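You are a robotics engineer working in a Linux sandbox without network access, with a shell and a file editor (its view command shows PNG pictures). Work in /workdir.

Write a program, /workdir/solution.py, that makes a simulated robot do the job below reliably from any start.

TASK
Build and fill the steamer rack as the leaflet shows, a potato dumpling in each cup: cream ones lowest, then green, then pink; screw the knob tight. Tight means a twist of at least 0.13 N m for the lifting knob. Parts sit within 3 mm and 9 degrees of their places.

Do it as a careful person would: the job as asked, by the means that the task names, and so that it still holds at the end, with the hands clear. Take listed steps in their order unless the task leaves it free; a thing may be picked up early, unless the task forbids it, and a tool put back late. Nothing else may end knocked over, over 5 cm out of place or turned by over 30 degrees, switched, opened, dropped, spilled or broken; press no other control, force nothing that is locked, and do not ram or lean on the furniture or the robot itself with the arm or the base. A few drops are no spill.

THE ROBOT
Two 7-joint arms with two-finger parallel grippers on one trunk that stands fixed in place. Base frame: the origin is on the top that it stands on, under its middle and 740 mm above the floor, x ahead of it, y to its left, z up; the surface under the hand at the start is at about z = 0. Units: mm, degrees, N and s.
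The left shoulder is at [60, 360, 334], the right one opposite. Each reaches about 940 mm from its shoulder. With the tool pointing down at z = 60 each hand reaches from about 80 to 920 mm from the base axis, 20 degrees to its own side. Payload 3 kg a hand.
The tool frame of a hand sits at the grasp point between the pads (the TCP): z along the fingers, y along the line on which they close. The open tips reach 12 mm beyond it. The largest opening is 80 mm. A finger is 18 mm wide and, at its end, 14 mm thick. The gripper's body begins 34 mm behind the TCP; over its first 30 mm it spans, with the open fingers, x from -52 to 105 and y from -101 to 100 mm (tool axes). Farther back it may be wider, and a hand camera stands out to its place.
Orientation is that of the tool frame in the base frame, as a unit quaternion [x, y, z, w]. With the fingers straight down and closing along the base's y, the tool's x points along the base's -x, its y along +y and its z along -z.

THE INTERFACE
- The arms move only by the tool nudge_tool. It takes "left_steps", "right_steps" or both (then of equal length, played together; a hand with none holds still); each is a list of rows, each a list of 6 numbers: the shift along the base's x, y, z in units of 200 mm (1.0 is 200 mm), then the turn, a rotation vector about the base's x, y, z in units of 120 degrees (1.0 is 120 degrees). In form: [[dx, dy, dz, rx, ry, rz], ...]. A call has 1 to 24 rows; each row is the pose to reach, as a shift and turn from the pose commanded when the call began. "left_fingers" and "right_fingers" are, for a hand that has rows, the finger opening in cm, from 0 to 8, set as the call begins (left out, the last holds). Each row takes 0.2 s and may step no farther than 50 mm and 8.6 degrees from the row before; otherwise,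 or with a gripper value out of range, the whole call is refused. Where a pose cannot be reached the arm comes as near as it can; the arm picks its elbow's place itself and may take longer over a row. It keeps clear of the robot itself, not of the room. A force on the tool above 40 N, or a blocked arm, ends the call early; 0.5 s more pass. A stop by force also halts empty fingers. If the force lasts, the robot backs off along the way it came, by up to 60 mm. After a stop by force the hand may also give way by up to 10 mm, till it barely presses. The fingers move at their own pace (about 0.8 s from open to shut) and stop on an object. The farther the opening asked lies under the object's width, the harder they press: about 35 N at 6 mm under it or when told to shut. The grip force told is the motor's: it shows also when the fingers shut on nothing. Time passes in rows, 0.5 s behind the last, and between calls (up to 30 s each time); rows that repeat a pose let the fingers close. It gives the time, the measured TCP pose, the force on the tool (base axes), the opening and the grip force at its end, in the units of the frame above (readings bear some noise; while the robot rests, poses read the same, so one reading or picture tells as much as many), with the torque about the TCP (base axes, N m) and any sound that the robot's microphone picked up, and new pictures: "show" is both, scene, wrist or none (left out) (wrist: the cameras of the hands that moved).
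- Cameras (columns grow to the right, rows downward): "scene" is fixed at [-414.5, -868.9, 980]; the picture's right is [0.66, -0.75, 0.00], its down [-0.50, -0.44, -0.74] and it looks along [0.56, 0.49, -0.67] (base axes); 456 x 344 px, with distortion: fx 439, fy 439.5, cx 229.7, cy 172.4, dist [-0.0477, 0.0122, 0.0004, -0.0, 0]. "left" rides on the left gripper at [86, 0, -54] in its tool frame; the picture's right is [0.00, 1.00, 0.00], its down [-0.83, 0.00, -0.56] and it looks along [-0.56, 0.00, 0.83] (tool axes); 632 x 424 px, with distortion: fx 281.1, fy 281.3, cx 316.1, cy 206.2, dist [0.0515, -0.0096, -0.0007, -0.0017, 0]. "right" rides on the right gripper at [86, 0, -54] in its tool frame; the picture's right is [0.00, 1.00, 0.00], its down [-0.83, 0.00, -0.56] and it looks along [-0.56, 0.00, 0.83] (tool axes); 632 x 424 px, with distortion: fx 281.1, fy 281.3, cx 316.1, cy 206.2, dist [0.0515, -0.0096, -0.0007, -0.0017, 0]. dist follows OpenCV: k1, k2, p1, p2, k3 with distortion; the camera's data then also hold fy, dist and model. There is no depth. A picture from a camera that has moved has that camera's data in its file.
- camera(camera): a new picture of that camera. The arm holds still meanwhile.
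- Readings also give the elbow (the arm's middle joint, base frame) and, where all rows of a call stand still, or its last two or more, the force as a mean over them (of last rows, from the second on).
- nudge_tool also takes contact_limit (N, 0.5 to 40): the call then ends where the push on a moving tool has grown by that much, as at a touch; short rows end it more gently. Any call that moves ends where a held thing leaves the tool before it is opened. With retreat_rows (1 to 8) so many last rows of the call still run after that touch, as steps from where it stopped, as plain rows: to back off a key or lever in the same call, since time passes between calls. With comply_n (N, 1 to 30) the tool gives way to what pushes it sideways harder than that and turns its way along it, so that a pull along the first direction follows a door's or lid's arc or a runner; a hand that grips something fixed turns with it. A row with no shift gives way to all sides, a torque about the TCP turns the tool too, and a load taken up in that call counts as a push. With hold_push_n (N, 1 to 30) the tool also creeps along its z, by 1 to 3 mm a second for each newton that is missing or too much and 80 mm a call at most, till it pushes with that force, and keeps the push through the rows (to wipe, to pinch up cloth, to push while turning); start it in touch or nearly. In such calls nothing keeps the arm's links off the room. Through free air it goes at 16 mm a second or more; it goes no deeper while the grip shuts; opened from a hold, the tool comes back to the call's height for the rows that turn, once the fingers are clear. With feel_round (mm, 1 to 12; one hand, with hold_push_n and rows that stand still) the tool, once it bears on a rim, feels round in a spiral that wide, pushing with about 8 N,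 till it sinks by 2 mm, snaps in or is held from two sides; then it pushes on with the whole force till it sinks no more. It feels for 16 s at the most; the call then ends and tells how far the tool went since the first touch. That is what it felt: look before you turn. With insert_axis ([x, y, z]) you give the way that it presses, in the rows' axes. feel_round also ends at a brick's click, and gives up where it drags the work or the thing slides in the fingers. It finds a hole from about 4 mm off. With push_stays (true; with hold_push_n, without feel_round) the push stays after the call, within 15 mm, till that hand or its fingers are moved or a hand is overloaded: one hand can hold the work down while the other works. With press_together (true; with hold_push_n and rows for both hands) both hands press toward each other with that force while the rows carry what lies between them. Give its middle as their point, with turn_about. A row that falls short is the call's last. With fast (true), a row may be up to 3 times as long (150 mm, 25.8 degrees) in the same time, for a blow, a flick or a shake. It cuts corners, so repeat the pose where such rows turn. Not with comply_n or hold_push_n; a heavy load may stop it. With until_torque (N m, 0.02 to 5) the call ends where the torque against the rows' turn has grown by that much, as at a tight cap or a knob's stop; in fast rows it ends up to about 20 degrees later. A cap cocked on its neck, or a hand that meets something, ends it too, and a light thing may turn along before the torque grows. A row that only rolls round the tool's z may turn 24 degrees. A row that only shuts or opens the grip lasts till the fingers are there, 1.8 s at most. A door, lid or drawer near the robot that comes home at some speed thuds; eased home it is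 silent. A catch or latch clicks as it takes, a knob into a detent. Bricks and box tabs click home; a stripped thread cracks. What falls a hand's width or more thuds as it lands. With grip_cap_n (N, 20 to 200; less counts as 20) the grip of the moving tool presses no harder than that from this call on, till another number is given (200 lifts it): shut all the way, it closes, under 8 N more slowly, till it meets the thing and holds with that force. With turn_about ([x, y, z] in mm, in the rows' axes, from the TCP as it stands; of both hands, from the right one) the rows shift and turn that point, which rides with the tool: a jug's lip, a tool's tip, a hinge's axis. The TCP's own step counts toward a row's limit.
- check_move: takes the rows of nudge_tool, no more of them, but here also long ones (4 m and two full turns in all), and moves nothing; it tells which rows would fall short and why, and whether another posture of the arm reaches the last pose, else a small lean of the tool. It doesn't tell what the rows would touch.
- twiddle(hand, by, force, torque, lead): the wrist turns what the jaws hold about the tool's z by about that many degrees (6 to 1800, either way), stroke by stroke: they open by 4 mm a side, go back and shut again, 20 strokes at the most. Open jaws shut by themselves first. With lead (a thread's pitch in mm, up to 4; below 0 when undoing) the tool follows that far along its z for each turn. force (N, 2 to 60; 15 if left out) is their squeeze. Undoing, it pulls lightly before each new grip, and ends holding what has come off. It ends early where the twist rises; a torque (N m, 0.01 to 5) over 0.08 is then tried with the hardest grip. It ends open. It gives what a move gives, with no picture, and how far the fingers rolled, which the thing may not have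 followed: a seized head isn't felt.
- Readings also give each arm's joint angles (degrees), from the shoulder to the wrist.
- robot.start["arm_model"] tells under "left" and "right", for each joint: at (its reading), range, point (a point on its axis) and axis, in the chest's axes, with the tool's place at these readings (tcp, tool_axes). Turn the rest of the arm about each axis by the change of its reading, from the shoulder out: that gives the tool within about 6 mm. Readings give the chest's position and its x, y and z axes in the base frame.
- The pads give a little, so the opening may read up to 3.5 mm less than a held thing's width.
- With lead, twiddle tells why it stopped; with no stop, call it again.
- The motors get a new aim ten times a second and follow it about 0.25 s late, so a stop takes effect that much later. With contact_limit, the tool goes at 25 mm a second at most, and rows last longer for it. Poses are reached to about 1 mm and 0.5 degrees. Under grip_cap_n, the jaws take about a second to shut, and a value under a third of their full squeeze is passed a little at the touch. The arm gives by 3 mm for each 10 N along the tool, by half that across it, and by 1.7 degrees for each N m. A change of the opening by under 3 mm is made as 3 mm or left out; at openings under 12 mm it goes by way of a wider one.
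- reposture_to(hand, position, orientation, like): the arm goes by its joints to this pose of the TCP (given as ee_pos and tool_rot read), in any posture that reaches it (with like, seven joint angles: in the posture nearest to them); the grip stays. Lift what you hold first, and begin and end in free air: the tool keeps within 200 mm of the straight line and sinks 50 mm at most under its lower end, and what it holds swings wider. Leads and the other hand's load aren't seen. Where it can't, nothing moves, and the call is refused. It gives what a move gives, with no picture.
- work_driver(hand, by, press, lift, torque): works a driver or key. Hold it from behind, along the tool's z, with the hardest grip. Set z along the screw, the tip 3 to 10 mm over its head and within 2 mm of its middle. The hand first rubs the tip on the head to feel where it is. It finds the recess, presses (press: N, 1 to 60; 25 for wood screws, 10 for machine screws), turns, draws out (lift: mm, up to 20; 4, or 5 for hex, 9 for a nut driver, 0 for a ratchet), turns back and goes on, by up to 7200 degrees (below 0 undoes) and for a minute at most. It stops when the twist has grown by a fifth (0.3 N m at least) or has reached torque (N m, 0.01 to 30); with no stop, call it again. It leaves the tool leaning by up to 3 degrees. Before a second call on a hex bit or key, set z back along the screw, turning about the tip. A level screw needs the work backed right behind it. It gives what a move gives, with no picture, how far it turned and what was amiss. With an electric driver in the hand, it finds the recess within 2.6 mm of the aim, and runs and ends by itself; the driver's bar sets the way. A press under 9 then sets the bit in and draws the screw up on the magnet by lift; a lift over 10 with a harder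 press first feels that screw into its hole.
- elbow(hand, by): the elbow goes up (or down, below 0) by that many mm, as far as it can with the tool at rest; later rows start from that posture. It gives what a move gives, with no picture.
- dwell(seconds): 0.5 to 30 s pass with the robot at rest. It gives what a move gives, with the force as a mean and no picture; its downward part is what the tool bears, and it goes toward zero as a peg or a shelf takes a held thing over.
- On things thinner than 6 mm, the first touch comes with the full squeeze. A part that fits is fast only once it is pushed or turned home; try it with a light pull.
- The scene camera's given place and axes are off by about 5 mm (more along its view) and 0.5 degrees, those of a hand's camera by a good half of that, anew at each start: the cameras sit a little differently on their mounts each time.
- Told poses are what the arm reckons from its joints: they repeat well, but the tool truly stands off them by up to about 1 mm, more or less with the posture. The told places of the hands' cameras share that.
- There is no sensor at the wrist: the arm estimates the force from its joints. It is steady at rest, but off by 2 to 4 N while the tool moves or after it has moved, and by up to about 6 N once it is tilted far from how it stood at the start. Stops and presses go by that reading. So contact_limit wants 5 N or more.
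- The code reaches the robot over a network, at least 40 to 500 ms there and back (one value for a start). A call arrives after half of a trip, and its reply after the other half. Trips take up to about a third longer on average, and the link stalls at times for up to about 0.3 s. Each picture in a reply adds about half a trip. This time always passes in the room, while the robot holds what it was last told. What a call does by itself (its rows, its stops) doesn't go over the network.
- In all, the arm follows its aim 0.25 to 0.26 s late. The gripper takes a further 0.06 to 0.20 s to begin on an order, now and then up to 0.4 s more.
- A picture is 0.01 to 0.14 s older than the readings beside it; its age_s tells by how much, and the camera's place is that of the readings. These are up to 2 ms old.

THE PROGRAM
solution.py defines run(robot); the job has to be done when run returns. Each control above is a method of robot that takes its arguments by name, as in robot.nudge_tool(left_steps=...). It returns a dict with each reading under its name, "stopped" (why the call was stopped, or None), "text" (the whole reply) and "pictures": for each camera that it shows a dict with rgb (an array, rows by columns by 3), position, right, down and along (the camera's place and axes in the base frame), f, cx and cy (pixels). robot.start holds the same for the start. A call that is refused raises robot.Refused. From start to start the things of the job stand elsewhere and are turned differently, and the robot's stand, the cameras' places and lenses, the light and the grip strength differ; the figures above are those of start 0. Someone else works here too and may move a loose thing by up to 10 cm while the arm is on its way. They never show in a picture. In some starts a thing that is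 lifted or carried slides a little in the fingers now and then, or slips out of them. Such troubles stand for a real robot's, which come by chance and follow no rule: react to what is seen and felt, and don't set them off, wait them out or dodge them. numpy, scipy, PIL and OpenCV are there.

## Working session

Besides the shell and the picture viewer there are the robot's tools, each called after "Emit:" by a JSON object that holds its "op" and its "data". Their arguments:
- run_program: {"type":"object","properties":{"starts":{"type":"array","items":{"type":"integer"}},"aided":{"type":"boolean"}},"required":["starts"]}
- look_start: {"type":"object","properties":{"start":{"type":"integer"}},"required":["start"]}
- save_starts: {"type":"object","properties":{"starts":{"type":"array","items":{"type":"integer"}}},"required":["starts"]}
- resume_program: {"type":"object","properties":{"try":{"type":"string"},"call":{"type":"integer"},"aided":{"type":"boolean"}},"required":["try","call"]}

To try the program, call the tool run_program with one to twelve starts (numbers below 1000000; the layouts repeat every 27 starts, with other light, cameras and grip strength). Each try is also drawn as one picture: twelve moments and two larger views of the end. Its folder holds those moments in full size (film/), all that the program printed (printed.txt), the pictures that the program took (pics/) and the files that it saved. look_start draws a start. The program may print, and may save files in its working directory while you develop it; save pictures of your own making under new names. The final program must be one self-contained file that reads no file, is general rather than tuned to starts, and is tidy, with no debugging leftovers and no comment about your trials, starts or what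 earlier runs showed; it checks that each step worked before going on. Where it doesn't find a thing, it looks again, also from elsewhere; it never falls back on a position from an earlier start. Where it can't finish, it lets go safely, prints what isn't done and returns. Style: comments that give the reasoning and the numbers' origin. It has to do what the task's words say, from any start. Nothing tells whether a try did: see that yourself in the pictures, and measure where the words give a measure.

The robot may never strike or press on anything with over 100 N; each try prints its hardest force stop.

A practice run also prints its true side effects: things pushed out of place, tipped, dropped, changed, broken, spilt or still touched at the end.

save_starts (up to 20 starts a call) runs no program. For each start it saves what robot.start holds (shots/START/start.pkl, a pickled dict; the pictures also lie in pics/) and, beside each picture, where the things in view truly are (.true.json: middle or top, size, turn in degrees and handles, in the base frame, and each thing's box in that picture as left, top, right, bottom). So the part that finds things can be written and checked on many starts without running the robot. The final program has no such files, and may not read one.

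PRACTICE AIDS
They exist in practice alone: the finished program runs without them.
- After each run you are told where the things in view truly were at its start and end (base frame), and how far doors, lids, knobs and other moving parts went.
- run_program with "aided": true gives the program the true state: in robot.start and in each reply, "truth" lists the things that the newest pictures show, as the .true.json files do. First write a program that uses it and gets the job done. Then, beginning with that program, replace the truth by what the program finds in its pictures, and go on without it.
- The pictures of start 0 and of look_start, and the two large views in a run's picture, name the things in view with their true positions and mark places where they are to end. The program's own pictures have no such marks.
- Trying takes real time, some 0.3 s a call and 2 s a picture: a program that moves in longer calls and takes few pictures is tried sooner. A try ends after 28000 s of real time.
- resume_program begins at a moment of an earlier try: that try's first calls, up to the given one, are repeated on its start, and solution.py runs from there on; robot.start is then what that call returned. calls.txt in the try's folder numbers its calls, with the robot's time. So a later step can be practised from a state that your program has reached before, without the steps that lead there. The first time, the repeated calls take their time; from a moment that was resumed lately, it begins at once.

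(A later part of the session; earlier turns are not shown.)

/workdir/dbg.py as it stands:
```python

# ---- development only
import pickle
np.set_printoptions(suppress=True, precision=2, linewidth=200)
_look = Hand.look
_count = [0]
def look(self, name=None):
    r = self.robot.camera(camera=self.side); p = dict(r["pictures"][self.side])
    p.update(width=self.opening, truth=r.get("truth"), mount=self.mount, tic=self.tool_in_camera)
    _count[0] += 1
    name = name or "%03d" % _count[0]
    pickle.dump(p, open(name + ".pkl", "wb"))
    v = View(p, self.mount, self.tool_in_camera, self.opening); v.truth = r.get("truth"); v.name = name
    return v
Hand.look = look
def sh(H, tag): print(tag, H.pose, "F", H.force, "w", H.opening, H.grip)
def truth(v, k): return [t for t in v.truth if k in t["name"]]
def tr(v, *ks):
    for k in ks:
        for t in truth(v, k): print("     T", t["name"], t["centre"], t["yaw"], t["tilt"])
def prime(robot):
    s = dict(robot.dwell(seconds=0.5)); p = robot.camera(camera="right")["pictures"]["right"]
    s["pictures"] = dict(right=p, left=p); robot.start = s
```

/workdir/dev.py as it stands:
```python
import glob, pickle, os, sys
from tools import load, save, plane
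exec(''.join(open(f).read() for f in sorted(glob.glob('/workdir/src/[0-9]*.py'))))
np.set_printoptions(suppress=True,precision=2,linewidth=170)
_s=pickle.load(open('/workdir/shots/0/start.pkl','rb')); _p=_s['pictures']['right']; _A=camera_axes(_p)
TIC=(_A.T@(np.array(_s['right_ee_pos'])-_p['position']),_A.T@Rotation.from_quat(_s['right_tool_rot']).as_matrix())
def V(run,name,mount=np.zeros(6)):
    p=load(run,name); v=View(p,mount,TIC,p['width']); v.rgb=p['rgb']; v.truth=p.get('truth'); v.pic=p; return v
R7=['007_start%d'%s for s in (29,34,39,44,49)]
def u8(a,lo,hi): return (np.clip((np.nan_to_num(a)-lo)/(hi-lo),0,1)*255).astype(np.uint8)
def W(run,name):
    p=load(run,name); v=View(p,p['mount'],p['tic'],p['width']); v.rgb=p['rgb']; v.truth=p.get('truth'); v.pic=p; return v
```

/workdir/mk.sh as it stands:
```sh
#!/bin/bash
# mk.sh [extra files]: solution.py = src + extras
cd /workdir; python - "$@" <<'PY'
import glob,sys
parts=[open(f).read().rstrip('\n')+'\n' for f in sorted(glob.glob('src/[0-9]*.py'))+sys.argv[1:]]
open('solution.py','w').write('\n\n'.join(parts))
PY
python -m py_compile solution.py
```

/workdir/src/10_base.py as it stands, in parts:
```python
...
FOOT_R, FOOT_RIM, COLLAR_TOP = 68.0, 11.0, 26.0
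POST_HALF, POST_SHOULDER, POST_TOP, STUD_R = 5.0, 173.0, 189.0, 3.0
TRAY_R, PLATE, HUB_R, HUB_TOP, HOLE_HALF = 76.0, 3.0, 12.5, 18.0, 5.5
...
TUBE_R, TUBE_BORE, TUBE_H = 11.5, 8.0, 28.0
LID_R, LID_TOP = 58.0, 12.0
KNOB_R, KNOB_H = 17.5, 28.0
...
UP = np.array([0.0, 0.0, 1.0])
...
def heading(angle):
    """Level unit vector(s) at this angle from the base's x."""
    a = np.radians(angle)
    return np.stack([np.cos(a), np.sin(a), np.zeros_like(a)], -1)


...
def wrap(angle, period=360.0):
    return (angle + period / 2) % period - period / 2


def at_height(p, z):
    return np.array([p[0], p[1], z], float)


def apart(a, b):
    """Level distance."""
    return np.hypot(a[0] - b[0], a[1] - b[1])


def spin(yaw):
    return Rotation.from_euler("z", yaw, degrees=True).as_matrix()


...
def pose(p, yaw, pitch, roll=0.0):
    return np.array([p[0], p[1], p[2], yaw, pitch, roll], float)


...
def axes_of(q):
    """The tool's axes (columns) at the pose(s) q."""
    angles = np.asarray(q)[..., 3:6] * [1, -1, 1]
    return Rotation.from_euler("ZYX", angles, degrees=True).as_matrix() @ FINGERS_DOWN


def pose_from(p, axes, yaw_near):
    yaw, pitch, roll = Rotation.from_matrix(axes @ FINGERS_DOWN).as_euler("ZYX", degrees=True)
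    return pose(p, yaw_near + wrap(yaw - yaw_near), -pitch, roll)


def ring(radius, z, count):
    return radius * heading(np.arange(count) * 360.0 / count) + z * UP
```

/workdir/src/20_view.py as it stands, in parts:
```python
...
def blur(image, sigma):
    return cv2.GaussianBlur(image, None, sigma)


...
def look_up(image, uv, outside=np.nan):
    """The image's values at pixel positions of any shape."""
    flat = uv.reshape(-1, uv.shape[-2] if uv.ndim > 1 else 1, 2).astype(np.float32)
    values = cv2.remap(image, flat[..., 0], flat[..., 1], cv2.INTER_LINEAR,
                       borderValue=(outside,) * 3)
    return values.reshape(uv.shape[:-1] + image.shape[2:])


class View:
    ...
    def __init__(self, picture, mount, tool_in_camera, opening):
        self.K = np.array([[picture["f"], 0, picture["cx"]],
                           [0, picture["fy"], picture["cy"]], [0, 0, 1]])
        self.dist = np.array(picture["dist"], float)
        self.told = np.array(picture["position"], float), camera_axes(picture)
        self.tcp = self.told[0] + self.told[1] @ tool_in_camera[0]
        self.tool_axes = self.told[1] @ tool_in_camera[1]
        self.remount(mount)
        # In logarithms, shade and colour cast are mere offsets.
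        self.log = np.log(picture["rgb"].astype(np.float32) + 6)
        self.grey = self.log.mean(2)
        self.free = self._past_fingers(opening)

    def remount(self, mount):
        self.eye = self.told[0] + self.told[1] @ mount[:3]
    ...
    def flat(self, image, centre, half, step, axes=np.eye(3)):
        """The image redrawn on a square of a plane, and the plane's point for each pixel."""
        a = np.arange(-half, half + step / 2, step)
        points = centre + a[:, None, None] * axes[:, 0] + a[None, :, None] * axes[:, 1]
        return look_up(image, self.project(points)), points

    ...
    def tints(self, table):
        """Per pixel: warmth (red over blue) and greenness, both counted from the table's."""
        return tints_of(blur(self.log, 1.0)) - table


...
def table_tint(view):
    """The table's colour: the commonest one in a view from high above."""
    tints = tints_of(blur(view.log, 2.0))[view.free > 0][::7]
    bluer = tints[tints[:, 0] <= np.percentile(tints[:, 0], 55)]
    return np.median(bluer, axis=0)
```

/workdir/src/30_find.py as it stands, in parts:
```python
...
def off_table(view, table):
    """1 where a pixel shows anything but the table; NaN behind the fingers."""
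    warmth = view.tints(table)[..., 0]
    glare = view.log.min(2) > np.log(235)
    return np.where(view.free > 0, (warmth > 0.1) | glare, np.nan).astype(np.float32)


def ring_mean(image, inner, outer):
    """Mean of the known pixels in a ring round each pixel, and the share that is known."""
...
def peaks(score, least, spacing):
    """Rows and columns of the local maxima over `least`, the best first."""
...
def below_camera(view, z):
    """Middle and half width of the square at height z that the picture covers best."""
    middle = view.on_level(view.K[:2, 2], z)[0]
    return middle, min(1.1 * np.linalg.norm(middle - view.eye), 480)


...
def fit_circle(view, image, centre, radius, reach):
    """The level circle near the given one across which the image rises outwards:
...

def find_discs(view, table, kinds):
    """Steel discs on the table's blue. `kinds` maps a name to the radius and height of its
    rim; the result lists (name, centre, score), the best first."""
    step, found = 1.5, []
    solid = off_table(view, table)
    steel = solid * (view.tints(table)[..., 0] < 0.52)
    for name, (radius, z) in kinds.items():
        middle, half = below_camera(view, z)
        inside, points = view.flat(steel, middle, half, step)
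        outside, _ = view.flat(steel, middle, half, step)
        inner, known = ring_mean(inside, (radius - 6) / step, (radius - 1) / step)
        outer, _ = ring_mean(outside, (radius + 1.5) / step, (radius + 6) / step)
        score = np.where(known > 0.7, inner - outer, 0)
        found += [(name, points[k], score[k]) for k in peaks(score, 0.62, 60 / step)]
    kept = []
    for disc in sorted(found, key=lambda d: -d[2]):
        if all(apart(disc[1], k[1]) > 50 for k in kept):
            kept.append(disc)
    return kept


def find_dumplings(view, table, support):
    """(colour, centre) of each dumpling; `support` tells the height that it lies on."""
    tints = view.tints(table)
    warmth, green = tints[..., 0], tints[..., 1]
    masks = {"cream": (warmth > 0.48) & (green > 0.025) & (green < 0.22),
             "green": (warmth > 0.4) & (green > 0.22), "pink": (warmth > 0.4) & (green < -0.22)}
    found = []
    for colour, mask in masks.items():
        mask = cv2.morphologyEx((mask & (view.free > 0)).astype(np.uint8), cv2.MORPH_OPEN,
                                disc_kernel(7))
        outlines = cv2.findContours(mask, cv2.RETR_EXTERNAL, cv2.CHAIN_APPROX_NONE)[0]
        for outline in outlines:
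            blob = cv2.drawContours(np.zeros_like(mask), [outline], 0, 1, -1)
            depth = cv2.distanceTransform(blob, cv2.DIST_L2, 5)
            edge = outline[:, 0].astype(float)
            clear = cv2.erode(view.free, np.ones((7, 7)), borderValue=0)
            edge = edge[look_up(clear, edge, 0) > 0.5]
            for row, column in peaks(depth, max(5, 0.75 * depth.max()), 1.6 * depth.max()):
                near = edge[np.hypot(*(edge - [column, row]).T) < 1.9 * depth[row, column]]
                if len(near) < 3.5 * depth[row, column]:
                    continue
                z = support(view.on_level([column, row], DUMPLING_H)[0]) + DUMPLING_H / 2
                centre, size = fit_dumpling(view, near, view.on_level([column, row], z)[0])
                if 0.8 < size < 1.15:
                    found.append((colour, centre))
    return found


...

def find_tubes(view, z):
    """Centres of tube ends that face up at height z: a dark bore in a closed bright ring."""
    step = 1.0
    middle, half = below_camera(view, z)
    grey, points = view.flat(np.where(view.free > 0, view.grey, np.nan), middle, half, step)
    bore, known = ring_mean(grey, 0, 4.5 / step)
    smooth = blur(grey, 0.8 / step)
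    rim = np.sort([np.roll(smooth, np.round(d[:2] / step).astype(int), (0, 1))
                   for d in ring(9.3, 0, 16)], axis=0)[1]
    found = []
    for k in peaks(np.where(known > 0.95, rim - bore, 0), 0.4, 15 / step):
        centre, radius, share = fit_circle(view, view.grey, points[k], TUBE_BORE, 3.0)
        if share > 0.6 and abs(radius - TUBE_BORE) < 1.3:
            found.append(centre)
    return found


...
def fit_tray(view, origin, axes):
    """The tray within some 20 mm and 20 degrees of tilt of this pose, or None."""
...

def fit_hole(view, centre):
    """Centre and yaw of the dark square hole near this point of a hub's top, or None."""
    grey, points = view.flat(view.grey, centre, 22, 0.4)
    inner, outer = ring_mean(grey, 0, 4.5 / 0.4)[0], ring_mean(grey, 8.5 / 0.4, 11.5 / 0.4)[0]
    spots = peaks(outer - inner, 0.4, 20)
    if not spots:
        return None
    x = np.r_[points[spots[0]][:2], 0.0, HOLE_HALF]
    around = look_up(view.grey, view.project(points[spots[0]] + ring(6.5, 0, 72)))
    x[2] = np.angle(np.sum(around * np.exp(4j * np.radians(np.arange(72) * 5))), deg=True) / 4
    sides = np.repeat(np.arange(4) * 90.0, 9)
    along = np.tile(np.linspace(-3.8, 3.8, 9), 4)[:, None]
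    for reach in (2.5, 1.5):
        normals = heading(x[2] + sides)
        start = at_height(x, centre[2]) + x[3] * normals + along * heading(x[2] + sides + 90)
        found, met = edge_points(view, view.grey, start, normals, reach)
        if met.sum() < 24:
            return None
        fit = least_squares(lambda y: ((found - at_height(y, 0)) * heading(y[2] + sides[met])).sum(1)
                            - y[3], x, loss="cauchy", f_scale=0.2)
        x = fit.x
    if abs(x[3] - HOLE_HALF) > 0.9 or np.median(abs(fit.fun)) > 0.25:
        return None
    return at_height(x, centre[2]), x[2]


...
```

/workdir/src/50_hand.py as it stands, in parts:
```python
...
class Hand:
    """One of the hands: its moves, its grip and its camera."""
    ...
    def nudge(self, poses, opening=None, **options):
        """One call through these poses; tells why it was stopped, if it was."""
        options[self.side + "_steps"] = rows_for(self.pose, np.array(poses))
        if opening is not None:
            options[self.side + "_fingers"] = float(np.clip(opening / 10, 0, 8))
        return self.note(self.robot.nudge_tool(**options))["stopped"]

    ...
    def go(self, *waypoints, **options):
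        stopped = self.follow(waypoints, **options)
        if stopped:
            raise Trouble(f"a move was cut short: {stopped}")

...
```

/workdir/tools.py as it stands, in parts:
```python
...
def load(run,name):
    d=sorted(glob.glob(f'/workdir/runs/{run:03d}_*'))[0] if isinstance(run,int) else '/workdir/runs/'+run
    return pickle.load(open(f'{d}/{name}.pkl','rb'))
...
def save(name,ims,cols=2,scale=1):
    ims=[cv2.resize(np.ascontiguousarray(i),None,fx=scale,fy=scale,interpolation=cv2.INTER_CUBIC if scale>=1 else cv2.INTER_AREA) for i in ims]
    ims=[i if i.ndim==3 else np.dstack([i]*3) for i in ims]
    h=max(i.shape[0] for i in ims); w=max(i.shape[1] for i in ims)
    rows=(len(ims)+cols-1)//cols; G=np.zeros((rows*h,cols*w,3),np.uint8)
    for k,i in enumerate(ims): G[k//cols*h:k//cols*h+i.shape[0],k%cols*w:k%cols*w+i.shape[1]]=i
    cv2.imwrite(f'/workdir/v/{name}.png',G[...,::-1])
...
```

Emit:
{"op": "resume_program", "data": {"try": "009_start1", "call": 37}}

```text
start 1: the program ran to its end; ended at 100 s after 35 calls; force stops 0; side effects: steam tray1 is still touched; picture: runs/011_start1/film.png
truly, at the start (base frame, mm): steamer foot middle [320.0, -204.0, 94.0], turned -89.0 degrees; plain dumpling middle [238.0, -621.0, 25.0], turned -79.0 degrees; plain dumpling middle [379.0, -592.0, 25.0], turned -79.0 degrees; plain dumpling middle [308.0, -606.0, 25.0], turned -79.0 degrees; plain dumpling middle [211.0, -487.0, 25.0], turned -79.0 degrees; steamer tray middle [265.0, -30.0, 9.0], turned -88.0 degrees; spacer tube middle [206.0, -159.0, 14.0], turned -71.0 degrees; spinach dumpling middle [365.0, -526.0, 25.0], turned -79.0 degrees; spinach dumpling middle [339.0, -392.0, 25.0], turned -79.0 degrees;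 spinach dumpling middle [224.0, -554.0, 25.0], turned -79.0 degrees; spinach dumpling middle [295.0, -540.0, 25.0], turned -79.0 degrees; steamer tray middle [458.0, -23.0, 9.0], turned -98.0 degrees; spacer tube middle [193.0, -208.0, 14.0], turned -89.0 degrees; beet dumpling middle [282.0, -473.0, 25.0], turned -79.0 degrees; beet dumpling middle [352.0, -459.0, 25.0], turned -79.0 degrees; beet dumpling middle [198.0, -421.0, 25.0], turned -79.0 degrees
truly, at the end (base frame, mm): steamer foot middle [320.0, -204.0, 94.0], turned -89.0 degrees; plain dumpling middle [238.0, -621.0, 25.0], turned -79.0 degrees; plain dumpling middle [379.0, -592.0, 25.0], turned -79.0 degrees; plain dumpling middle [308.0, -606.0, 25.0], turned -79.0 degrees; plain dumpling middle [211.0, -487.0, 25.0], turned -79.0 degrees; steamer tray middle [265.0, -30.0, 9.0], turned -88.0 degrees; spacer tube middle [206.0, -159.0, 14.0], turned -71.0 degrees; spinach dumpling middle [365.0, -526.0, 25.0], turned -79.0 degrees; spinach dumpling middle [339.0, -392.0, 25.0], turned -79.0 degrees; spinach dumpling middle [224.0, -554.0, 25.0], turned -79.0 degrees; spinach dumpling middle [295.0, -540.0, 25.0], turned -79.0 degrees; steamer tray middle [321.0, -203.0, 214.0], turned -89.0 degrees; spacer tube middle [193.0, -208.0, 14.0], turned -89.0 degrees; beet dumpling middle [282.0, -473.0, 25.0], turned -79.0 degrees; beet dumpling middle [352.0, -459.0, 25.0], turned -79.0 degrees; beet dumpling middle [198.0, -421.0, 25.0], turned -79.0 degrees
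 0.1]
[0, 0, 1] 3 moved [-0.2 -0.2  1.2  0.   0.   0. ] tot [-0.1 -0.2  1.8] [0.8 0.4 0.4]
[0, 0, 1] 3 moved [ 0.2 -0.1  0.6  0.   0.   0. ] tot [ 0.1 -0.3  2.4] [ 0.6  0.1 -0.3]
[0, 0, 1] 3 moved [ 0.7 -0.3  1.3  0.   0.   0. ] tot [ 0.8 -0.6  3.7] [0.9 0.  0.1]
[0, 0, 0] 10 moved [-0.1  0.1 -0.1  0.   0.   0. ] tot [ 0.7 -0.5  3.6] [1.  0.  0.1]
[0, 0, -1] 3 moved [ 0.  -0.1 -0.4  0.   0.   0. ] tot [ 0.7 -0.6  3.2] [ 0.8 -0.1  0.1]
[0, 0, -1] 3 moved [ 0.   0.  -1.2  0.   0.   0. ] tot [ 0.7 -0.6  2. ] [-0.1 -0.4  0.3]
[0, 0, -1] 3 moved [ 0.3  0.9 -1.5  0.   0.   0. ] tot [1.  0.3 0.5] [ 0.2 -0.7  0.9]
[0, 0, -1] 3 moved [-0.1 -0.1 -0.7  0.   0.   0. ] tot [ 0.9  0.2 -0.2] [ 0.2 -0.6  0.9]
[0.5, 0, 0] 3 moved [0. 0. 0. 0. 0. 0.] tot [ 0.9  0.2 -0.2] [ 0.2 -0.8  0.8]
[0.5, 0, 0] 3 moved [0. 0. 0. 0. 0. 0.] tot [ 0.9  0.2 -0.2] [ 0.2 -0.6  0.7]
[0.5, 0, 0] 3 moved [ 0.8 -0.2 -0.3  0.   0.   0. ] tot [ 1.7  0.  -0.5] [ 0.  -0.6  1.4]
[-0.5, 0, 0] 3 moved [0. 0. 0. 0. 0. 0.] tot [ 1.7  0.  -0.5] [ 0.1 -0.5  1.3]
[-0.5, 0, 0] 3 moved [-0.8  0.1  0.4  0.   0.   0. ] tot [ 0.9  0.1 -0.1] [ 0.  -1.   0.2]
[-0.5, 0, 0] 3 moved [ 0.   0.  -0.4  0.   0.   0. ] tot [ 0.9  0.1 -0.5] [ 0.1 -1.   0.1]
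[0, 0.3, 0] 3 moved [0.  0.  0.1 0.  0.  0. ] tot [ 0.9  0.1 -0.4] [-0.2 -1.2  0. ]
[0, 0.3, 0] 3 moved [0. 0. 0. 0. 0. 0.] tot [ 0.9  0.1 -0.4] [-0.1 -1.   0.2]
[0, 0.3, 0] 3 moved [0. 0. 0. 0. 0. 0.] tot [ 0.9  0.1 -0.4] [-0.1 -1.1  0. ]
[0, 0, 10] 3 moved [-0.5  0.9 10.1  0.   0.   0. ] tot [0.4 1.  9.7] [ 1.1 -1.5  0.5]
[0, 0, 0] 3 moved [ 0.   0.  -0.1  0.   0.   0. ] tot [0.4 1.  9.6] [ 1.4 -1.6  0.6]
[0, 0, -10] 3 moved [  0.1   0.4 -10.2   0.    0.    0. ] tot [ 0.5  1.4 -0.6] [ 1.  -0.8  1.7]
[0, 0, 0] 3 moved [0. 0. 0. 0. 0. 0.] tot [ 0.5  1.4 -0.6] [ 0.9 -0.8  1.8]
[0, 0, 0] 15 moved [0. 0. 0. 0. 0. 0.] tot [ 0.5  1.4 -0.6] [ 0.8 -1.   1.7]
[10, 0, 0] 3 moved [ 9.3 -0.8  0.1  0.   0.   0. ] tot [ 9.8  0.6 -0.5] [ 0.  -0.9  1.9]
[0, 0, 0] 3 moved [0.  0.  0.1 0.  0.  0. ] tot [ 9.8  0.6 -0.4] [ 0.2 -0.7  1.9]
[-10, 0, 0] 3 moved [-9.4   0.3   0.2   0.4   0.04  0.44] tot [ 0.4  0.9 -0.2] [ 1.9 -1.5  0.5]
[0, 0, 0] 3 moved [0. 0. 0. 0. 0. 0.] tot [ 0.4  0.9 -0.2] [ 1.9 -1.5  0.6]
[0, 10, 0] 3 moved [0.2 9.6 0.5 0.  0.  0. ] tot [ 0.6 10.5  0.3] [-0.2 -0.7 -0.1]
[0, -10, 0] 3 moved [-0.4 -9.4 -0.7  0.   0.   0. ] tot [ 0.2  1.1 -0.4] [ 1.6 -0.4  0.4]
[0, 0, 0] 3 moved [0. 0. 0. 0. 0. 0.] tot [ 0.2  1.1 -0.4] [ 1.7 -0.6  0.5]
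[ 0.2   1.1  -0.4   0.4   0.04  0.44]
```

```bash
cd /workdir; cat > ex8.py <<'EOF'
def run(robot):
    prime(robot)
    H=Hand(robot,'right'); H.mount=np.array([-0.25,-3.55,0.82,0.04,-0.06,0.15]); post=np.array([321.49,-203.62,0]); yaw=0.75
    o=np.array([26.08,7.12,52.53]); v=H.look(); t=fit_tray(v,v.tcp+v.tool_axes@o,np.eye(3))
    def hold(v,t): return v.tool_axes.T@(t.origin-v.tcp), v.tool_axes.T@t.axes
    o,A=hold(v,t)
    def carry(p):
        axes=spin(yaw)@A.T
        return pose_from(p-axes@o,axes,45)
    def shift(ds,**k): return H.nudge([H.pose+np.r_[d,0,0,0] for d in ds],**k)
    def where(): return H.pose[:3]+axes_of(H.pose)@o
    def see(tag):
        nonlocal o,A
        v=H.look(); t=fit_tray(v,v.tcp+v.tool_axes@o,v.tool_axes@A); print(tag,'by hand',where()-post,'seen',t.origin-post,round(wrap(t.yaw-yaw,90),1),'tilt',round(t.tilt,2),H.force); o,A=hold(v,t)
    for k,(e,r) in enumerate([((0,0),0),((0,0),1.8),((1.0,0.7),1.8),((-1.4,0.3),1.8),((0.3,-1.8),1.8),((-1.3,1.3),1.8),((1.9,0),2.5),((0,0),0)]):
        goal=post+[*e,177]; H.go(carry(goal),stride=5); log=[]
        for i in range(8):
            d=goal-where(); log.append(round(float(np.hypot(*d[:2])),1))
            if np.hypot(*d[:2])<0.3 and abs(d[2])<0.8: break
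            shift([d*0.9]*3)
        print(k,e,r,log)
        n=22; s=np.arange(1,n+1); ds=r*np.minimum(1,np.minimum(s,n-s)/2)[:,None]*heading(s*60.)-UP*(9*s/n)[:,None]
        print(shift([*ds,ds[-1]])); see('   down')
        shift([UP*z for z in (3,6,9,12,12,12)]); 
    H.go(carry(post+[0,0,205]),stride=5); see('up'); tr(H.look(),'foot')
EOF
./mk.sh dbg.py ex8.py
```

```text
(no output)
```

Emit:
{"op": "resume_program", "data": {"try": "009_start1", "call": 37, "aided": true}}

```text
start 1: the program crashed; ended at 163 s after 68 calls; force stops 0; side effects: steam tray1 is still touched; picture: runs/012_start1/film.png
truly, at the start (base frame, mm): steamer foot middle [320.0, -204.0, 94.0], turned -89.0 degrees; plain dumpling middle [238.0, -621.0, 25.0], turned -79.0 degrees; plain dumpling middle [379.0, -592.0, 25.0], turned -79.0 degrees; plain dumpling middle [308.0, -606.0, 25.0], turned -79.0 degrees; plain dumpling middle [211.0, -487.0, 25.0], turned -79.0 degrees; steamer tray middle [265.0, -30.0, 9.0], turned -88.0 degrees; spacer tube middle [206.0, -159.0, 14.0], turned -71.0 degrees; spinach dumpling middle [365.0, -526.0, 25.0], turned -79.0 degrees; spinach dumpling middle [339.0, -392.0, 25.0], turned -79.0 degrees; spinach dumpling middle [224.0, -554.0, 25.0], turned -79.0 degrees; spinach dumpling middle [295.0, -540.0, 25.0], turned -79.0 degrees; steamer tray middle [458.0, -23.0, 9.0], turned -98.0 degrees; spacer tube middle [193.0, -208.0, 14.0], turned -89.0 degrees; beet dumpling middle [282.0, -473.0, 25.0], turned -79.0 degrees; beet dumpling middle [352.0, -459.0, 25.0], turned -79.0 degrees; beet dumpling middle [198.0, -421.0, 25.0], turned -79.0 degrees
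truly, at the end (base frame, mm): steamer foot middle [331.0, -185.0, 107.0], turned -89.0 degrees; plain dumpling middle [238.0, -621.0, 25.0], turned -79.0 degrees; plain dumpling middle [379.0, -592.0, 25.0], turned -79.0 degrees; plain dumpling middle [308.0, -606.0, 25.0], turned -79.0 degrees; plain dumpling middle [211.0, -487.0, 25.0], turned -79.0 degrees; steamer tray middle [265.0, -30.0, 9.0], turned -88.0 degrees; spacer tube middle [206.0, -159.0, 14.0], turned -71.0 degrees; spinach dumpling middle [365.0, -526.0, 25.0], turned -79.0 degrees; spinach dumpling middle [339.0, -392.0, 25.0], turned -79.0 degrees; spinach dumpling middle [224.0, -554.0, 25.0], turned -79.0 degrees; spinach dumpling middle [295.0, -540.0, 25.0], turned -79.0 degrees; steamer tray middle [321.0, -201.0, 158.0], turned -89.0 degrees; spacer tube middle [193.0, -208.0, 14.0], turned -89.0 degrees; beet dumpling middle [282.0, -473.0, 25.0], turned -79.0 degrees; beet dumpling middle [352.0, -459.0, 25.0], turned -79.0 degrees; beet dumpling middle [198.0, -421.0, 25.0], turned -79.0 degrees
0 (0, 0) 0 [0.9, 0.5, 1.1, 0.6, 0.6, 0.8, 0.6, 0.3]
None
   down by hand [ -0.09   0.17 167.83] seen [  0.06   0.4  167.88] 0.4 tilt 0.59 [ 2.  -0.2 -0.4]
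1 (0, 0) 1.8 [0.5, 1.0, 0.2]
None
   down by hand [ -0.39   0.14 168.28] seen [ -0.06   0.32 168.69] 0.1 tilt 0.36 [ 2.2 -1.9  0.9]
2 (1.0, 0.7) 1.8 [0.2]
None
   down by hand [  0.61   0.25 168.35] seen [  0.48   0.34 170.01] -0.2 tilt 2.26 [-0.5 -2.9  1.3]
3 (-1.4, 0.3) 1.8 [0.3, 0.3, 0.3, 0.6, 0.3, 0.9, 0.5, 0.5]
None
   down by hand [ -0.46  -0.1  168.34] seen [ -0.26  -0.15 168.56] 0.1 tilt 0.28 [ 4.  -0.1 -0.1]
4 (0.3, -1.8) 1.8 [1.4, 1.2, 0.3, 0.2]
None
   down by hand [  1.47  -0.76 168.14] seen [  2.17   0.07 162.43] -0.8 tilt 6.34 [-1.9 -0.1  1.7]
5 (-1.3, 1.3) 1.8 [0.5, 0.3, 0.6, 0.4, 0.8, 0.2]
None
   down by hand [ -1.48   1.46 167.99] seen [ -0.47   3.2  158.66] -0.8 tilt 9.21 [1.2 3.8 3. ]
6 (1.9, 0) 2.5 [0.6, 0.6, 0.4, 0.5, 0.6, 0.3]
None
   down by hand [  1.82   0.7  167.49] seen [  2.96   3.83 155.52] -1.9 tilt 13.25 [0.5 4.3 3.2]
7 (0, 0) 0 [1.4, 1.0, 0.9, 0.5, 0.3]
None
Traceback (most recent call last):
  File "solution.py", line 839, in run
    print(shift([*ds,ds[-1]])); see('   down')
                                ~~~^^^^^^^^^^^
  File "solution.py", line 830, in see
    v=H.look(); t=fit_tray(v,v.tcp+v.tool_axes@o,v.tool_axes@A); print(tag,'by hand',where()-post,'seen',t.origin-post,round(wrap(t.yaw-yaw,90),1),'tilt',round(t.tilt,2),H.force); o,A=hold(v,t)
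                                                                                                         ^^^^^^^^
AttributeError: 'NoneType' object has no attribute 'origin'
```

```bash
cd /workdir
python -c "
from dev import *
P=np.array([321.49,-203.62,0])
ims=[]
for n,z in [('t0',189),('t0',174),('t1',189),('t2',189),('i182',189),('i177',189),('i170',189),('p0',189)]:
    v=W(9,n); a,_=v.flat(v.rgb.astype(np.float32),at_height(P,z),12,0.08); a=np.nan_to_num(a).astype(np.uint8).copy()
    cv2.drawMarker(a,(150,150),(255,0,0),0,8); cv2.circle(a,(150,150),int(3/0.08),(0,255,0),1); ims.append(a)
save('a',ims,4,1)
"
```

```text
(no output)
```

View /workdir/v/a.png

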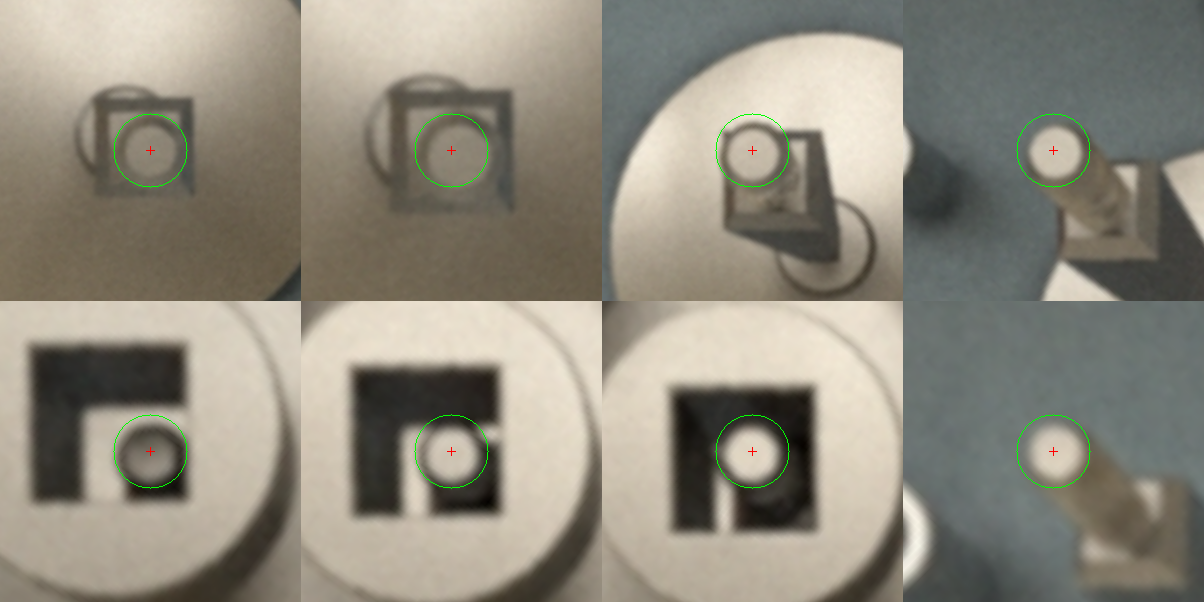

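```bash
cd /workdir; python -c "
from dev import *
ims=[]
for r in R7:
    m=pickle.load(open(f'runs/{r}/mount.pkl','rb')); v=V(r,'s1',m); t=table_tint(v)
    a,_=v.flat(v.rgb.astype(np.float32),np.array([210,-200,28.]),110,1.0); ims.append(np.nan_to_num(a).astype(np.uint8))
for r in R7:
    m=pickle.load(open(f'runs/{r}/mount.pkl','rb')); v=V(r,'s1',m); t=table_tint(v)
    a,_=v.flat(v.tints(t)[...,0],np.array([210,-200,28.]),110,1.0); ims.append(u8(a,-0.2,0.6))
for r in R7:
    m=pickle.load(open(f'runs/{r}/mount.pkl','rb')); v=V(r,'s2',m); t=table_tint(V(r,'s1'))
    a,_=v.flat(v.rgb.astype(np.float32),np.array([490,170,2.]),110,1.0); ims.append(np.nan_to_num(a).astype(np.uint8))
    for R in (54,56,58,60,62):
        D=[(c,s) for n,c,s in find_discs(v,t,dict(lid=(R,2)))]; print(r,R,[(c[:2].round(),round(float(s),2)) for c,s in D], end=' | ')
    print()
save('a',ims,5,1)
"
```

```text
007_start29 54 [] | 007_start29 56 [] | 007_start29 58 [] | 007_start29 60 [(array([453., 176.]), 0.89)] | 007_start29 62 [(array([453., 176.]), 1.0)] | 
007_start34 54 [] | 007_start34 56 [] | 007_start34 58 [] | 007_start34 60 [(array([466., 163.]), 0.88)] | 007_start34 62 [(array([466., 161.]), 0.97)] | 
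007_start39 54 [] | 007_start39 56 [] | 007_start39 58 [] | 007_start39 60 [(array([510., 160.]), 0.88)] | 007_start39 62 [(array([510., 160.]), 1.0)] | 
007_start44 54 [] | 007_start44 56 [] | 007_start44 58 [] | 007_start44 60 [(array([494., 177.]), 0.92)] | 007_start44 62 [(array([494., 177.]), 0.99)] | 
007_start49 54 [] | 007_start49 56 [] | 007_start49 58 [] | 007_start49 60 [(array([476., 199.]), 0.93)] | 007_start49 62 [(array([476., 199.]), 0.98)] | 
```

View /workdir/v/a.png

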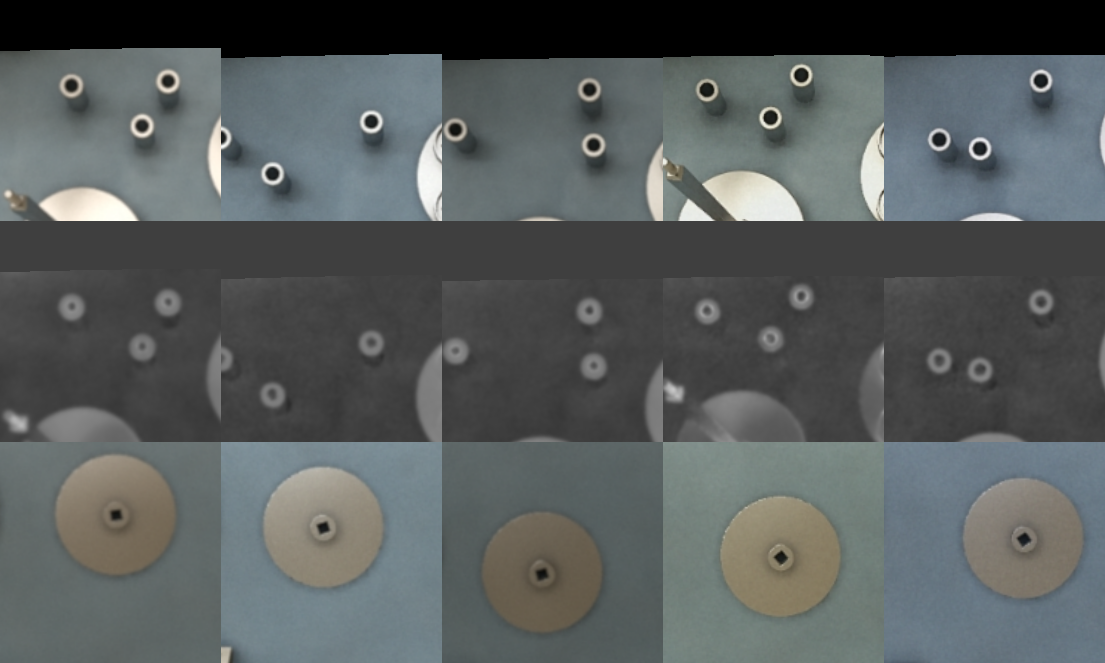

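```bash
cd /workdir; python - <<'EOF'
import re
s=open('src/10_base.py').read()
s=s.replace("POST_HALF, POST_SHOULDER, POST_TOP, STUD_R = 5.0, 173.0, 189.0, 3.0","POST_HALF, POST_SHOULDER, POST_TOP, STUD_FACE_R = 5.0, 174.0, 189.0, 2.0")
s=s.replace("LID_R, LID_TOP = 58.0, 12.0","LID_R, LID_TOP = 60.0, 12.0")
open('src/10_base.py','w').write(s)
s=open('src/20_view.py').read()
s=s.replace("""        self.grey = self.log.mean(2)
""","""        self.grey = self.log.mean(2)
        # Blur leaves an edge in its place only in the plain values.
        self.light = picture["rgb"].astype(np.float32).mean(2)
""")
open('src/20_view.py','w').write(s)
s=open('src/30_find.py').read()
a=s.index("def find_discs"); b=s.index("def find_dumplings")
s=s[:a]+'''def find_discs(view, table, kinds, least=0.62):
    """Discs against the table's blue. `kinds` maps a name to the radius and height of its
    rim; the result lists (name, centre), the clearest first."""
    step, found = 1.5, []
    steel = off_table(view, table) * (view.tints(table)[..., 0] < 0.55)
    for name, (radius, z) in kinds.items():
        flat, points = view.flat(steel, *below_camera(view, z), step)
        inner, known = ring_mean(flat, (radius - 5) / step, radius / step)
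        outer, _ = ring_mean(flat, (radius + 2.5) / step, (radius + 7) / step)
        score = np.where(known > 0.7, inner - outer, 0)
        found += [(score[k], name, points[k]) for k in peaks(score, least, 60 / step)]
    kept = []
    for _, name, centre in sorted(found, key=lambda disc: -disc[0]):
        if all(apart(centre, other) > 50 for _, other in kept):
            kept.append((name, centre))
    return kept


'''+s[b:]
a=s.index("def find_tubes"); b=s.index("CUPS = ")
s=s[:a]+'''def find_tubes(view, middle, half):
    """Centres of tube ends that face up in this level square: a dark bore in a bright ring."""
    grey, points = view.flat(np.where(view.free > 0, view.grey, np.nan), middle, half, 1.0)
    bore, known = ring_mean(grey, 0, 4.5)
    smooth = blur(grey, 0.8)
    rim = np.sort([np.roll(smooth, np.round(d[:2]).astype(int), (0, 1))
                   for d in ring(9.3, 0, 16)], axis=0)[1]
    found = []
    for k in peaks(np.where(known > 0.95, rim - bore, 0), 0.4, 15):
        centre, radius, share = fit_circle(view, view.light, points[k], TUBE_BORE, 3.0)
        if share > 0.7 and abs(radius - TUBE_BORE) < 1.3:
            found.append(centre)
    return found


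def find_knobs(view, table):
    """Centres of the tops of black, knob-sized lumps with the bare table round them."""
    step = 1.5
    square = (*below_camera(view, KNOB_H - 5), step)
    grey, points = view.flat(np.where(view.free > 0, view.grey, np.nan), *square)
    solid, _ = view.flat(off_table(view, table), *square)
    warmth, _ = view.flat(view.tints(table)[..., 0], *square)
    core, known = ring_mean(grey, 0, 13 / step)
    spread = np.sqrt(abs(ring_mean(grey ** 2, 0, 13 / step)[0] - core ** 2))
    around, known_around = ring_mean(grey, 26 / step, 32 / step)
    likely = ((known > 0.95) & (known_around > 0.5) & (spread < 0.3)
              & (ring_mean(solid, 26 / step, 32 / step)[0] < 0.5)
              & (ring_mean(solid, 0, 13 / step)[0] > 0.6)
              & (ring_mean(warmth, 0, 13 / step)[0] < 0.45))
    found = []
    for k in peaks(np.where(likely, around - core, 0), 0.45, 30 / step):
        centre, radius, share = fit_circle(view, view.grey, at_height(points[k], KNOB_H - 1),
                                           KNOB_R, 7.0)
        if share > 0.5 and abs(radius - KNOB_R) < 3:
            found.append(centre)
    return found


def find_leaflet(views, table):
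    """Middle, backward direction and half width of the leaflet's lower edge, or None.
    It is the first long stretch of paper that is met on the way out from the robot."""
    step, middle = 3.0, np.array([500.0, -200.0, 0.0])
    flats = [view.flat(off_table(view, table), middle, 480, step) for view in views]
    votes, points = np.array([flat for flat, _ in flats]), flats[0][1]
    paper = np.nansum(votes, 0) > 0.99 * np.isfinite(votes).sum(0)
    unseen = np.isnan(votes).all(0)
    # No part is as much as 200 mm long.
    wide = cv2.morphologyEx((paper | unseen).astype(np.uint8), cv2.MORPH_OPEN,
                            np.ones((9, int(200 / step))), borderValue=0) & paper
    wide[points[..., 0] < middle[0]] = 0
    columns = np.flatnonzero(wide.any(0))
    edge = points[wide.argmax(0)[columns], columns]
    best = None
    for angle in np.arange(-30, 30.1, 0.5) if len(edge) else ():
        depth = edge @ heading(angle)
        agree = abs(depth - depth[:, None]) < 4
        on_line = agree[agree.sum(1).argmax()]
        if best is None or on_line.sum() > len(best[1]):
            best = heading(angle), edge[on_line]
    if best is None or len(best[1]) < 120 / step:
        return None
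    back, edge = best
    return (edge[0] + edge[-1]) / 2, back, apart(edge[0], edge[-1]) / 2 + 60


'''+s[b:]
a=s.index("def fit_hole")
s=s[:a]+'''def fit_square(view, centre, outlines, play):
    """Centre and yaw of concentric level squares, given as (half side, height), whose edges
    show best within `play` of this point; and how much they stand out from other yaws."""
    step, half = 0.1, 12.0
    sides = np.repeat(np.arange(4) * 90.0, 9)
    along = np.tile(np.linspace(-0.85, 0.85, 9), 4)[:, None]
    slopes = [np.dstack(np.gradient(blur(np.nan_to_num(
        view.flat(view.light, at_height(centre, z), half, step)[0]), 2.0))) for _, z in outlines]

    def strength(shifts, yaw):
        normals, total = heading(yaw + sides)[:, :2], 0
        for (size, _), slope in zip(outlines, slopes):
            edge = size * (normals + along * heading(yaw + sides + 90)[:, :2])
            at = (shifts[:, None] + edge + half) / step
            across = (look_up(slope, at[..., ::-1], 0) * normals).sum(-1)
            total = total + np.sqrt(abs(across.reshape(len(shifts), 4, -1).mean(2))).sum(1)
        return total

    grid = np.stack(np.meshgrid(*[np.linspace(-1, 1, 9)] * 2), -1).reshape(-1, 2)
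    shift, yaws, typical = np.zeros(2), np.arange(0, 90, 2.0), None
    for span in (play, play / 4):
        scores = np.array([strength(shift + span * grid, yaw) for yaw in yaws])
        turn, place = np.unravel_index(scores.argmax(), scores.shape)
        shift, yaw = shift + span * grid[place], yaws[turn]
        typical, yaws = typical or np.median(scores.max(1)), yaw + np.arange(-3, 3.1, 0.2)
    return centre + at_height(shift, 0), yaw, scores.max() / typical


def fit_hole(view, centre):
    """Centre and yaw of the dark square hole near this point of a hub's top, or None."""
    grey, points = view.flat(view.grey, centre, 26, 0.4)
    inner, outer = ring_mean(grey, 0, 5 / 0.4)[0], ring_mean(grey, 8.5 / 0.4, 11.5 / 0.4)[0]
    for k in peaks(outer - inner, 0.3, 20)[:2]:
        place, yaw, clearness = fit_square(view, points[k], [(HOLE_HALF, centre[2])], 2.4)
        if clearness > 1.15:
            return place, yaw
    return None


def find_studs(view, guess, reach):
    """Where the stud's face may be, within reach of the guess: a light disc in a dark chamfer."""
    step = 0.2
    grey, points = view.flat(view.grey, at_height(guess, POST_TOP), reach + 3, step)
    face, known = ring_mean(grey, 0, 1.6 / step)
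    smooth = blur(grey, 1.0)
    chamfer = np.sort([np.roll(smooth, np.round(d[:2] / step).astype(int), (0, 1))
                       for d in ring(2.4, 0, 16)], axis=0)[11]
    found = []
    for k in peaks(np.where(known > 0.95, face - chamfer, 0), 0.03, 3 / step)[:6]:
        centre, radius, share = fit_circle(view, -view.light, points[k], STUD_FACE_R, 0.9)
        if share > 0.6 and abs(radius - STUD_FACE_R) < 0.3 and apart(centre, guess) < reach:
            found.append(centre)
    return found


def fit_post(view, guess, reach):
    """Place and yaw of the post from above, or None: the stud on its chamfered square."""
    outlines = [(POST_HALF, POST_SHOULDER - 1), (POST_HALF - 1.35, POST_SHOULDER + 1)]
    for stud in find_studs(view, guess, reach):
        _, yaw, clearness = fit_square(view, stud, outlines, 0.6)
        if clearness > 1.15:
            return at_height(stud, 0), yaw
    return None
'''
open('src/30_find.py','w').write(s)
EOF
cat > t4.py <<'EOF'
from dev import *
import time
P=np.array([321.49,-203.62,0])
for n in ['t0','t1','t2','p0','i193','i182','i177','i170']:
    v=W(9,n); t0=time.time(); S=find_studs(v,P,20 if n[0]!='i' else 4); print(n,[s[:2]-P[:2] for s in S],[fit_square(v,s,[(5,173),(3.65,175)],0.6)[1:] for s in S],round(time.time()-t0,2))
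for r in R7:
    m=pickle.load(open(f'runs/{r}/mount.pkl','rb')); t=table_tint(V(r,'s1')); vs=[V(r,n,m) for n in ['s0','s1','s2']]
    print(r,find_leaflet(vs,t))
    for n in ['s0','s1','s2','u0','u1','b0']:
        v=V(r,n,m); U=find_tubes(v,*below_camera(v,28)); D=find_discs(v,t,dict(tray=(TRAY_R,3),foot=(FOOT_R,FOOT_RIM),lid=(LID_R,2)))
        print('   ',n,''.join(d[0][0] for d in D),'U',[(*c[:2].round(1).tolist(),round(float(fit_circle(v,v.light,c,8,3)[1]),1)) for c in U],'K',[k[:2].round(1).tolist() for k in find_knobs(v,t)])
    c=np.array(min([x for x in vs[2].truth if 'tray' in x['name']],key=lambda x:np.hypot(x['centre'][0]-460,x['centre'][1]))['centre'])*[1,1,0.]
    o=[]
    for n in ['c1','c2','c3']:
        v=V(r,n,m); T=fit_tray(v,c,np.eye(3)); h=fit_hole(v,at_height(c,18)); o.append(h and ((h[0]-T.origin)[:2],round(wrap(h[1]-T.yaw,90),1)))
    print('   hole',o)
EOF
python t4.py
```

```text
t0 [array([0.07, 0.  ])] [(np.float64(0.6000000000000032), np.float64(1.6948658403880323))] 0.1
t1 [array([0.34, 0.04])] [(np.float64(88.60000000000001), np.float64(1.5169037896342663))] 0.09
t2 [array([0.19, 0.19])] [(np.float64(-0.799999999999998), np.float64(1.1945371800259825))] 0.09
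p0 [array([0.08, 0.23])] [(np.float64(87.60000000000001), np.float64(1.2760711215984892))] 0.1
i193 [] [] 0.02
i182 [array([0.59, 0.06])] [(np.float64(42.4), np.float64(1.1195334452550731))] 0.08
i177 [array([0.24, 0.  ])] [(np.float64(25.2), np.float64(1.2227208645832994))] 0.08
i170 [array([ 0.23, -0.11])] [(np.float64(77.4), np.float64(1.1755335402239122))] 0.07
007_start29 (array([ 603.5, -125. ,    0. ]), array([1.  , 0.03, 0.  ]), np.float64(207.0688614221243))
    s0 tft U [(181.1, -142.2, 6.7), (225.8, -168.3, 6.7)] K [[508.7, -350.9]]
    s1 ttltf U [] K [[509.2, -344.2]]
    s2 ttltf U [] K []
    u0 f U [(181.1, -142.5, 6.9), (225.9, -168.8, 6.7), (185.5, -239.5, 6.8)] K []
    u1  U [(181.3, -142.5, 7.2), (185.6, -239.1, 7.1), (226.0, -168.5, 7.3)] K []
    b0  U [] K []
   hole [(array([-0.11, -0.05]), np.float64(-0.5)), (array([-0.17, -0.09]), np.float64(-0.1)), (array([-0.04, -0.13]), np.float64(-0.5))]
007_start34 (array([ 593. , -138.5,    0. ]), array([1., 0., 0.]), np.float64(268.52158161686765))
    s0 ttf U [(237.1, -311.9, 6.9), (273.0, -259.0, 7.0), (221.0, -159.9, 6.9)] K [[542.9, -303.4]]
    s1 tlttf U [(237.2, -311.8, 7.0), (221.2, -160.1, 7.0), (273.1, -258.9, 7.0), (654.0, -110.8, 7.0)] K []
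    s2 tlttf U [(221.9, -159.9, 6.9)] K []
    u0  U [(221.7, -160.2, 7.2), (237.3, -311.9, 7.2), (273.4, -259.1, 7.2)] K []
    u1  U [(221.8, -160.2, 7.4), (237.6, -312.0, 7.3), (273.6, -259.2, 7.4)] K []
    b0  U [(237.2, -311.3, 7.3)] K []
   hole [(array([-0.13, -0.19]), np.float64(0.4)), (array([-0.13, -0.18]), np.float64(-1.0)), (array([-0.06, -0.01]), np.float64(-0.3))]
007_start39 (array([ 615.5, -105.5,    0. ]), array([ 1.  , -0.03,  0.  ]), np.float64(268.54855549727506))
    s0 ftt U [(230.3, -297.1, 6.7), (245.6, -158.7, 6.7), (190.1, -163.2, 6.9)] K [[545.3, -320.0]]
    s1 ttltf U [] K []
    s2 tlttf U [(187.8, -163.3, 6.7)] K []
    u0  U [(189.4, -164.2, 6.9), (245.1, -160.1, 7.1), (229.6, -298.4, 7.0)] K []
    u1  U [(189.3, -164.0, 7.3), (229.5, -298.3, 7.2), (244.9, -159.8, 7.4)] K []
    b0  U [(231.3, -297.6, 7.2)] K []
   hole [(array([-0.21, -0.15]), np.float64(-0.4)), (array([-0.25, -0.17]), np.float64(-0.7)), (array([-0.03, -0.17]), np.float64(0.3))]
007_start44 (array([ 608., -221.,    0.]), array([ 1.  , -0.03,  0.  ]), np.float64(270.08569680013915))
    s0 tft U [(190.7, -266.2, 7.3), (176.1, -172.2, 7.2), (218.4, -203.0, 7.3)] K [[467.6, -257.9]]
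    s1 tlttf U [(174.6, -172.2, 7.3), (217.0, -202.8, 7.3), (189.4, -266.5, 7.3)] K [[466.5, -252.5]]
    s2 ltftt U [(216.3, -202.7, 7.2), (173.9, -171.8, 7.3)] K []
    u0 f U [(175.6, -172.4, 7.4), (218.0, -203.3, 7.4), (190.3, -266.8, 7.3)] K []
    u1  U [(174.7, -172.2, 7.5), (189.4, -266.7, 7.5), (217.2, -203.1, 7.5)] K []
    b0  U [(190.7, -266.7, 7.5)] K []
   hole [(array([-0.07, -0.04]), np.float64(0.4)), (array([-0.1 , -0.18]), np.float64(0.6)), (array([-0.13, -0.17]), np.float64(0.2))]
007_start49 (array([ 617., -104.,    0.]), array([1., 0., 0.]), np.float64(267.02173798903345))
    s0 tf U [(241.0, -254.7, 7.2), (250.0, -213.8, 7.2), (182.2, -152.9, 7.2)] K [[549.6, -313.5]]
    s1 tlttf U [(180.4, -153.6, 7.3), (239.1, -255.2, 7.3), (248.2, -214.6, 7.2)] K []
    s2 ltttf U [(246.8, -214.4, 7.1), (178.9, -153.3, 7.2)] K []
    u0  U [(180.4, -154.3, 7.3), (248.5, -215.5, 7.3), (239.3, -256.2, 7.3)] K []
    u1  U [(180.1, -154.4, 7.4), (239.2, -256.4, 7.5), (248.2, -215.6, 7.5)] K []
    b0  U [] K []
   hole [(array([ 0.06, -0.1 ]), np.float64(-0.7)), (array([-0.01, -0.  ]), np.float64(0.5)), (array([-0.06, -0.21]), np.float64(0.3))]
```

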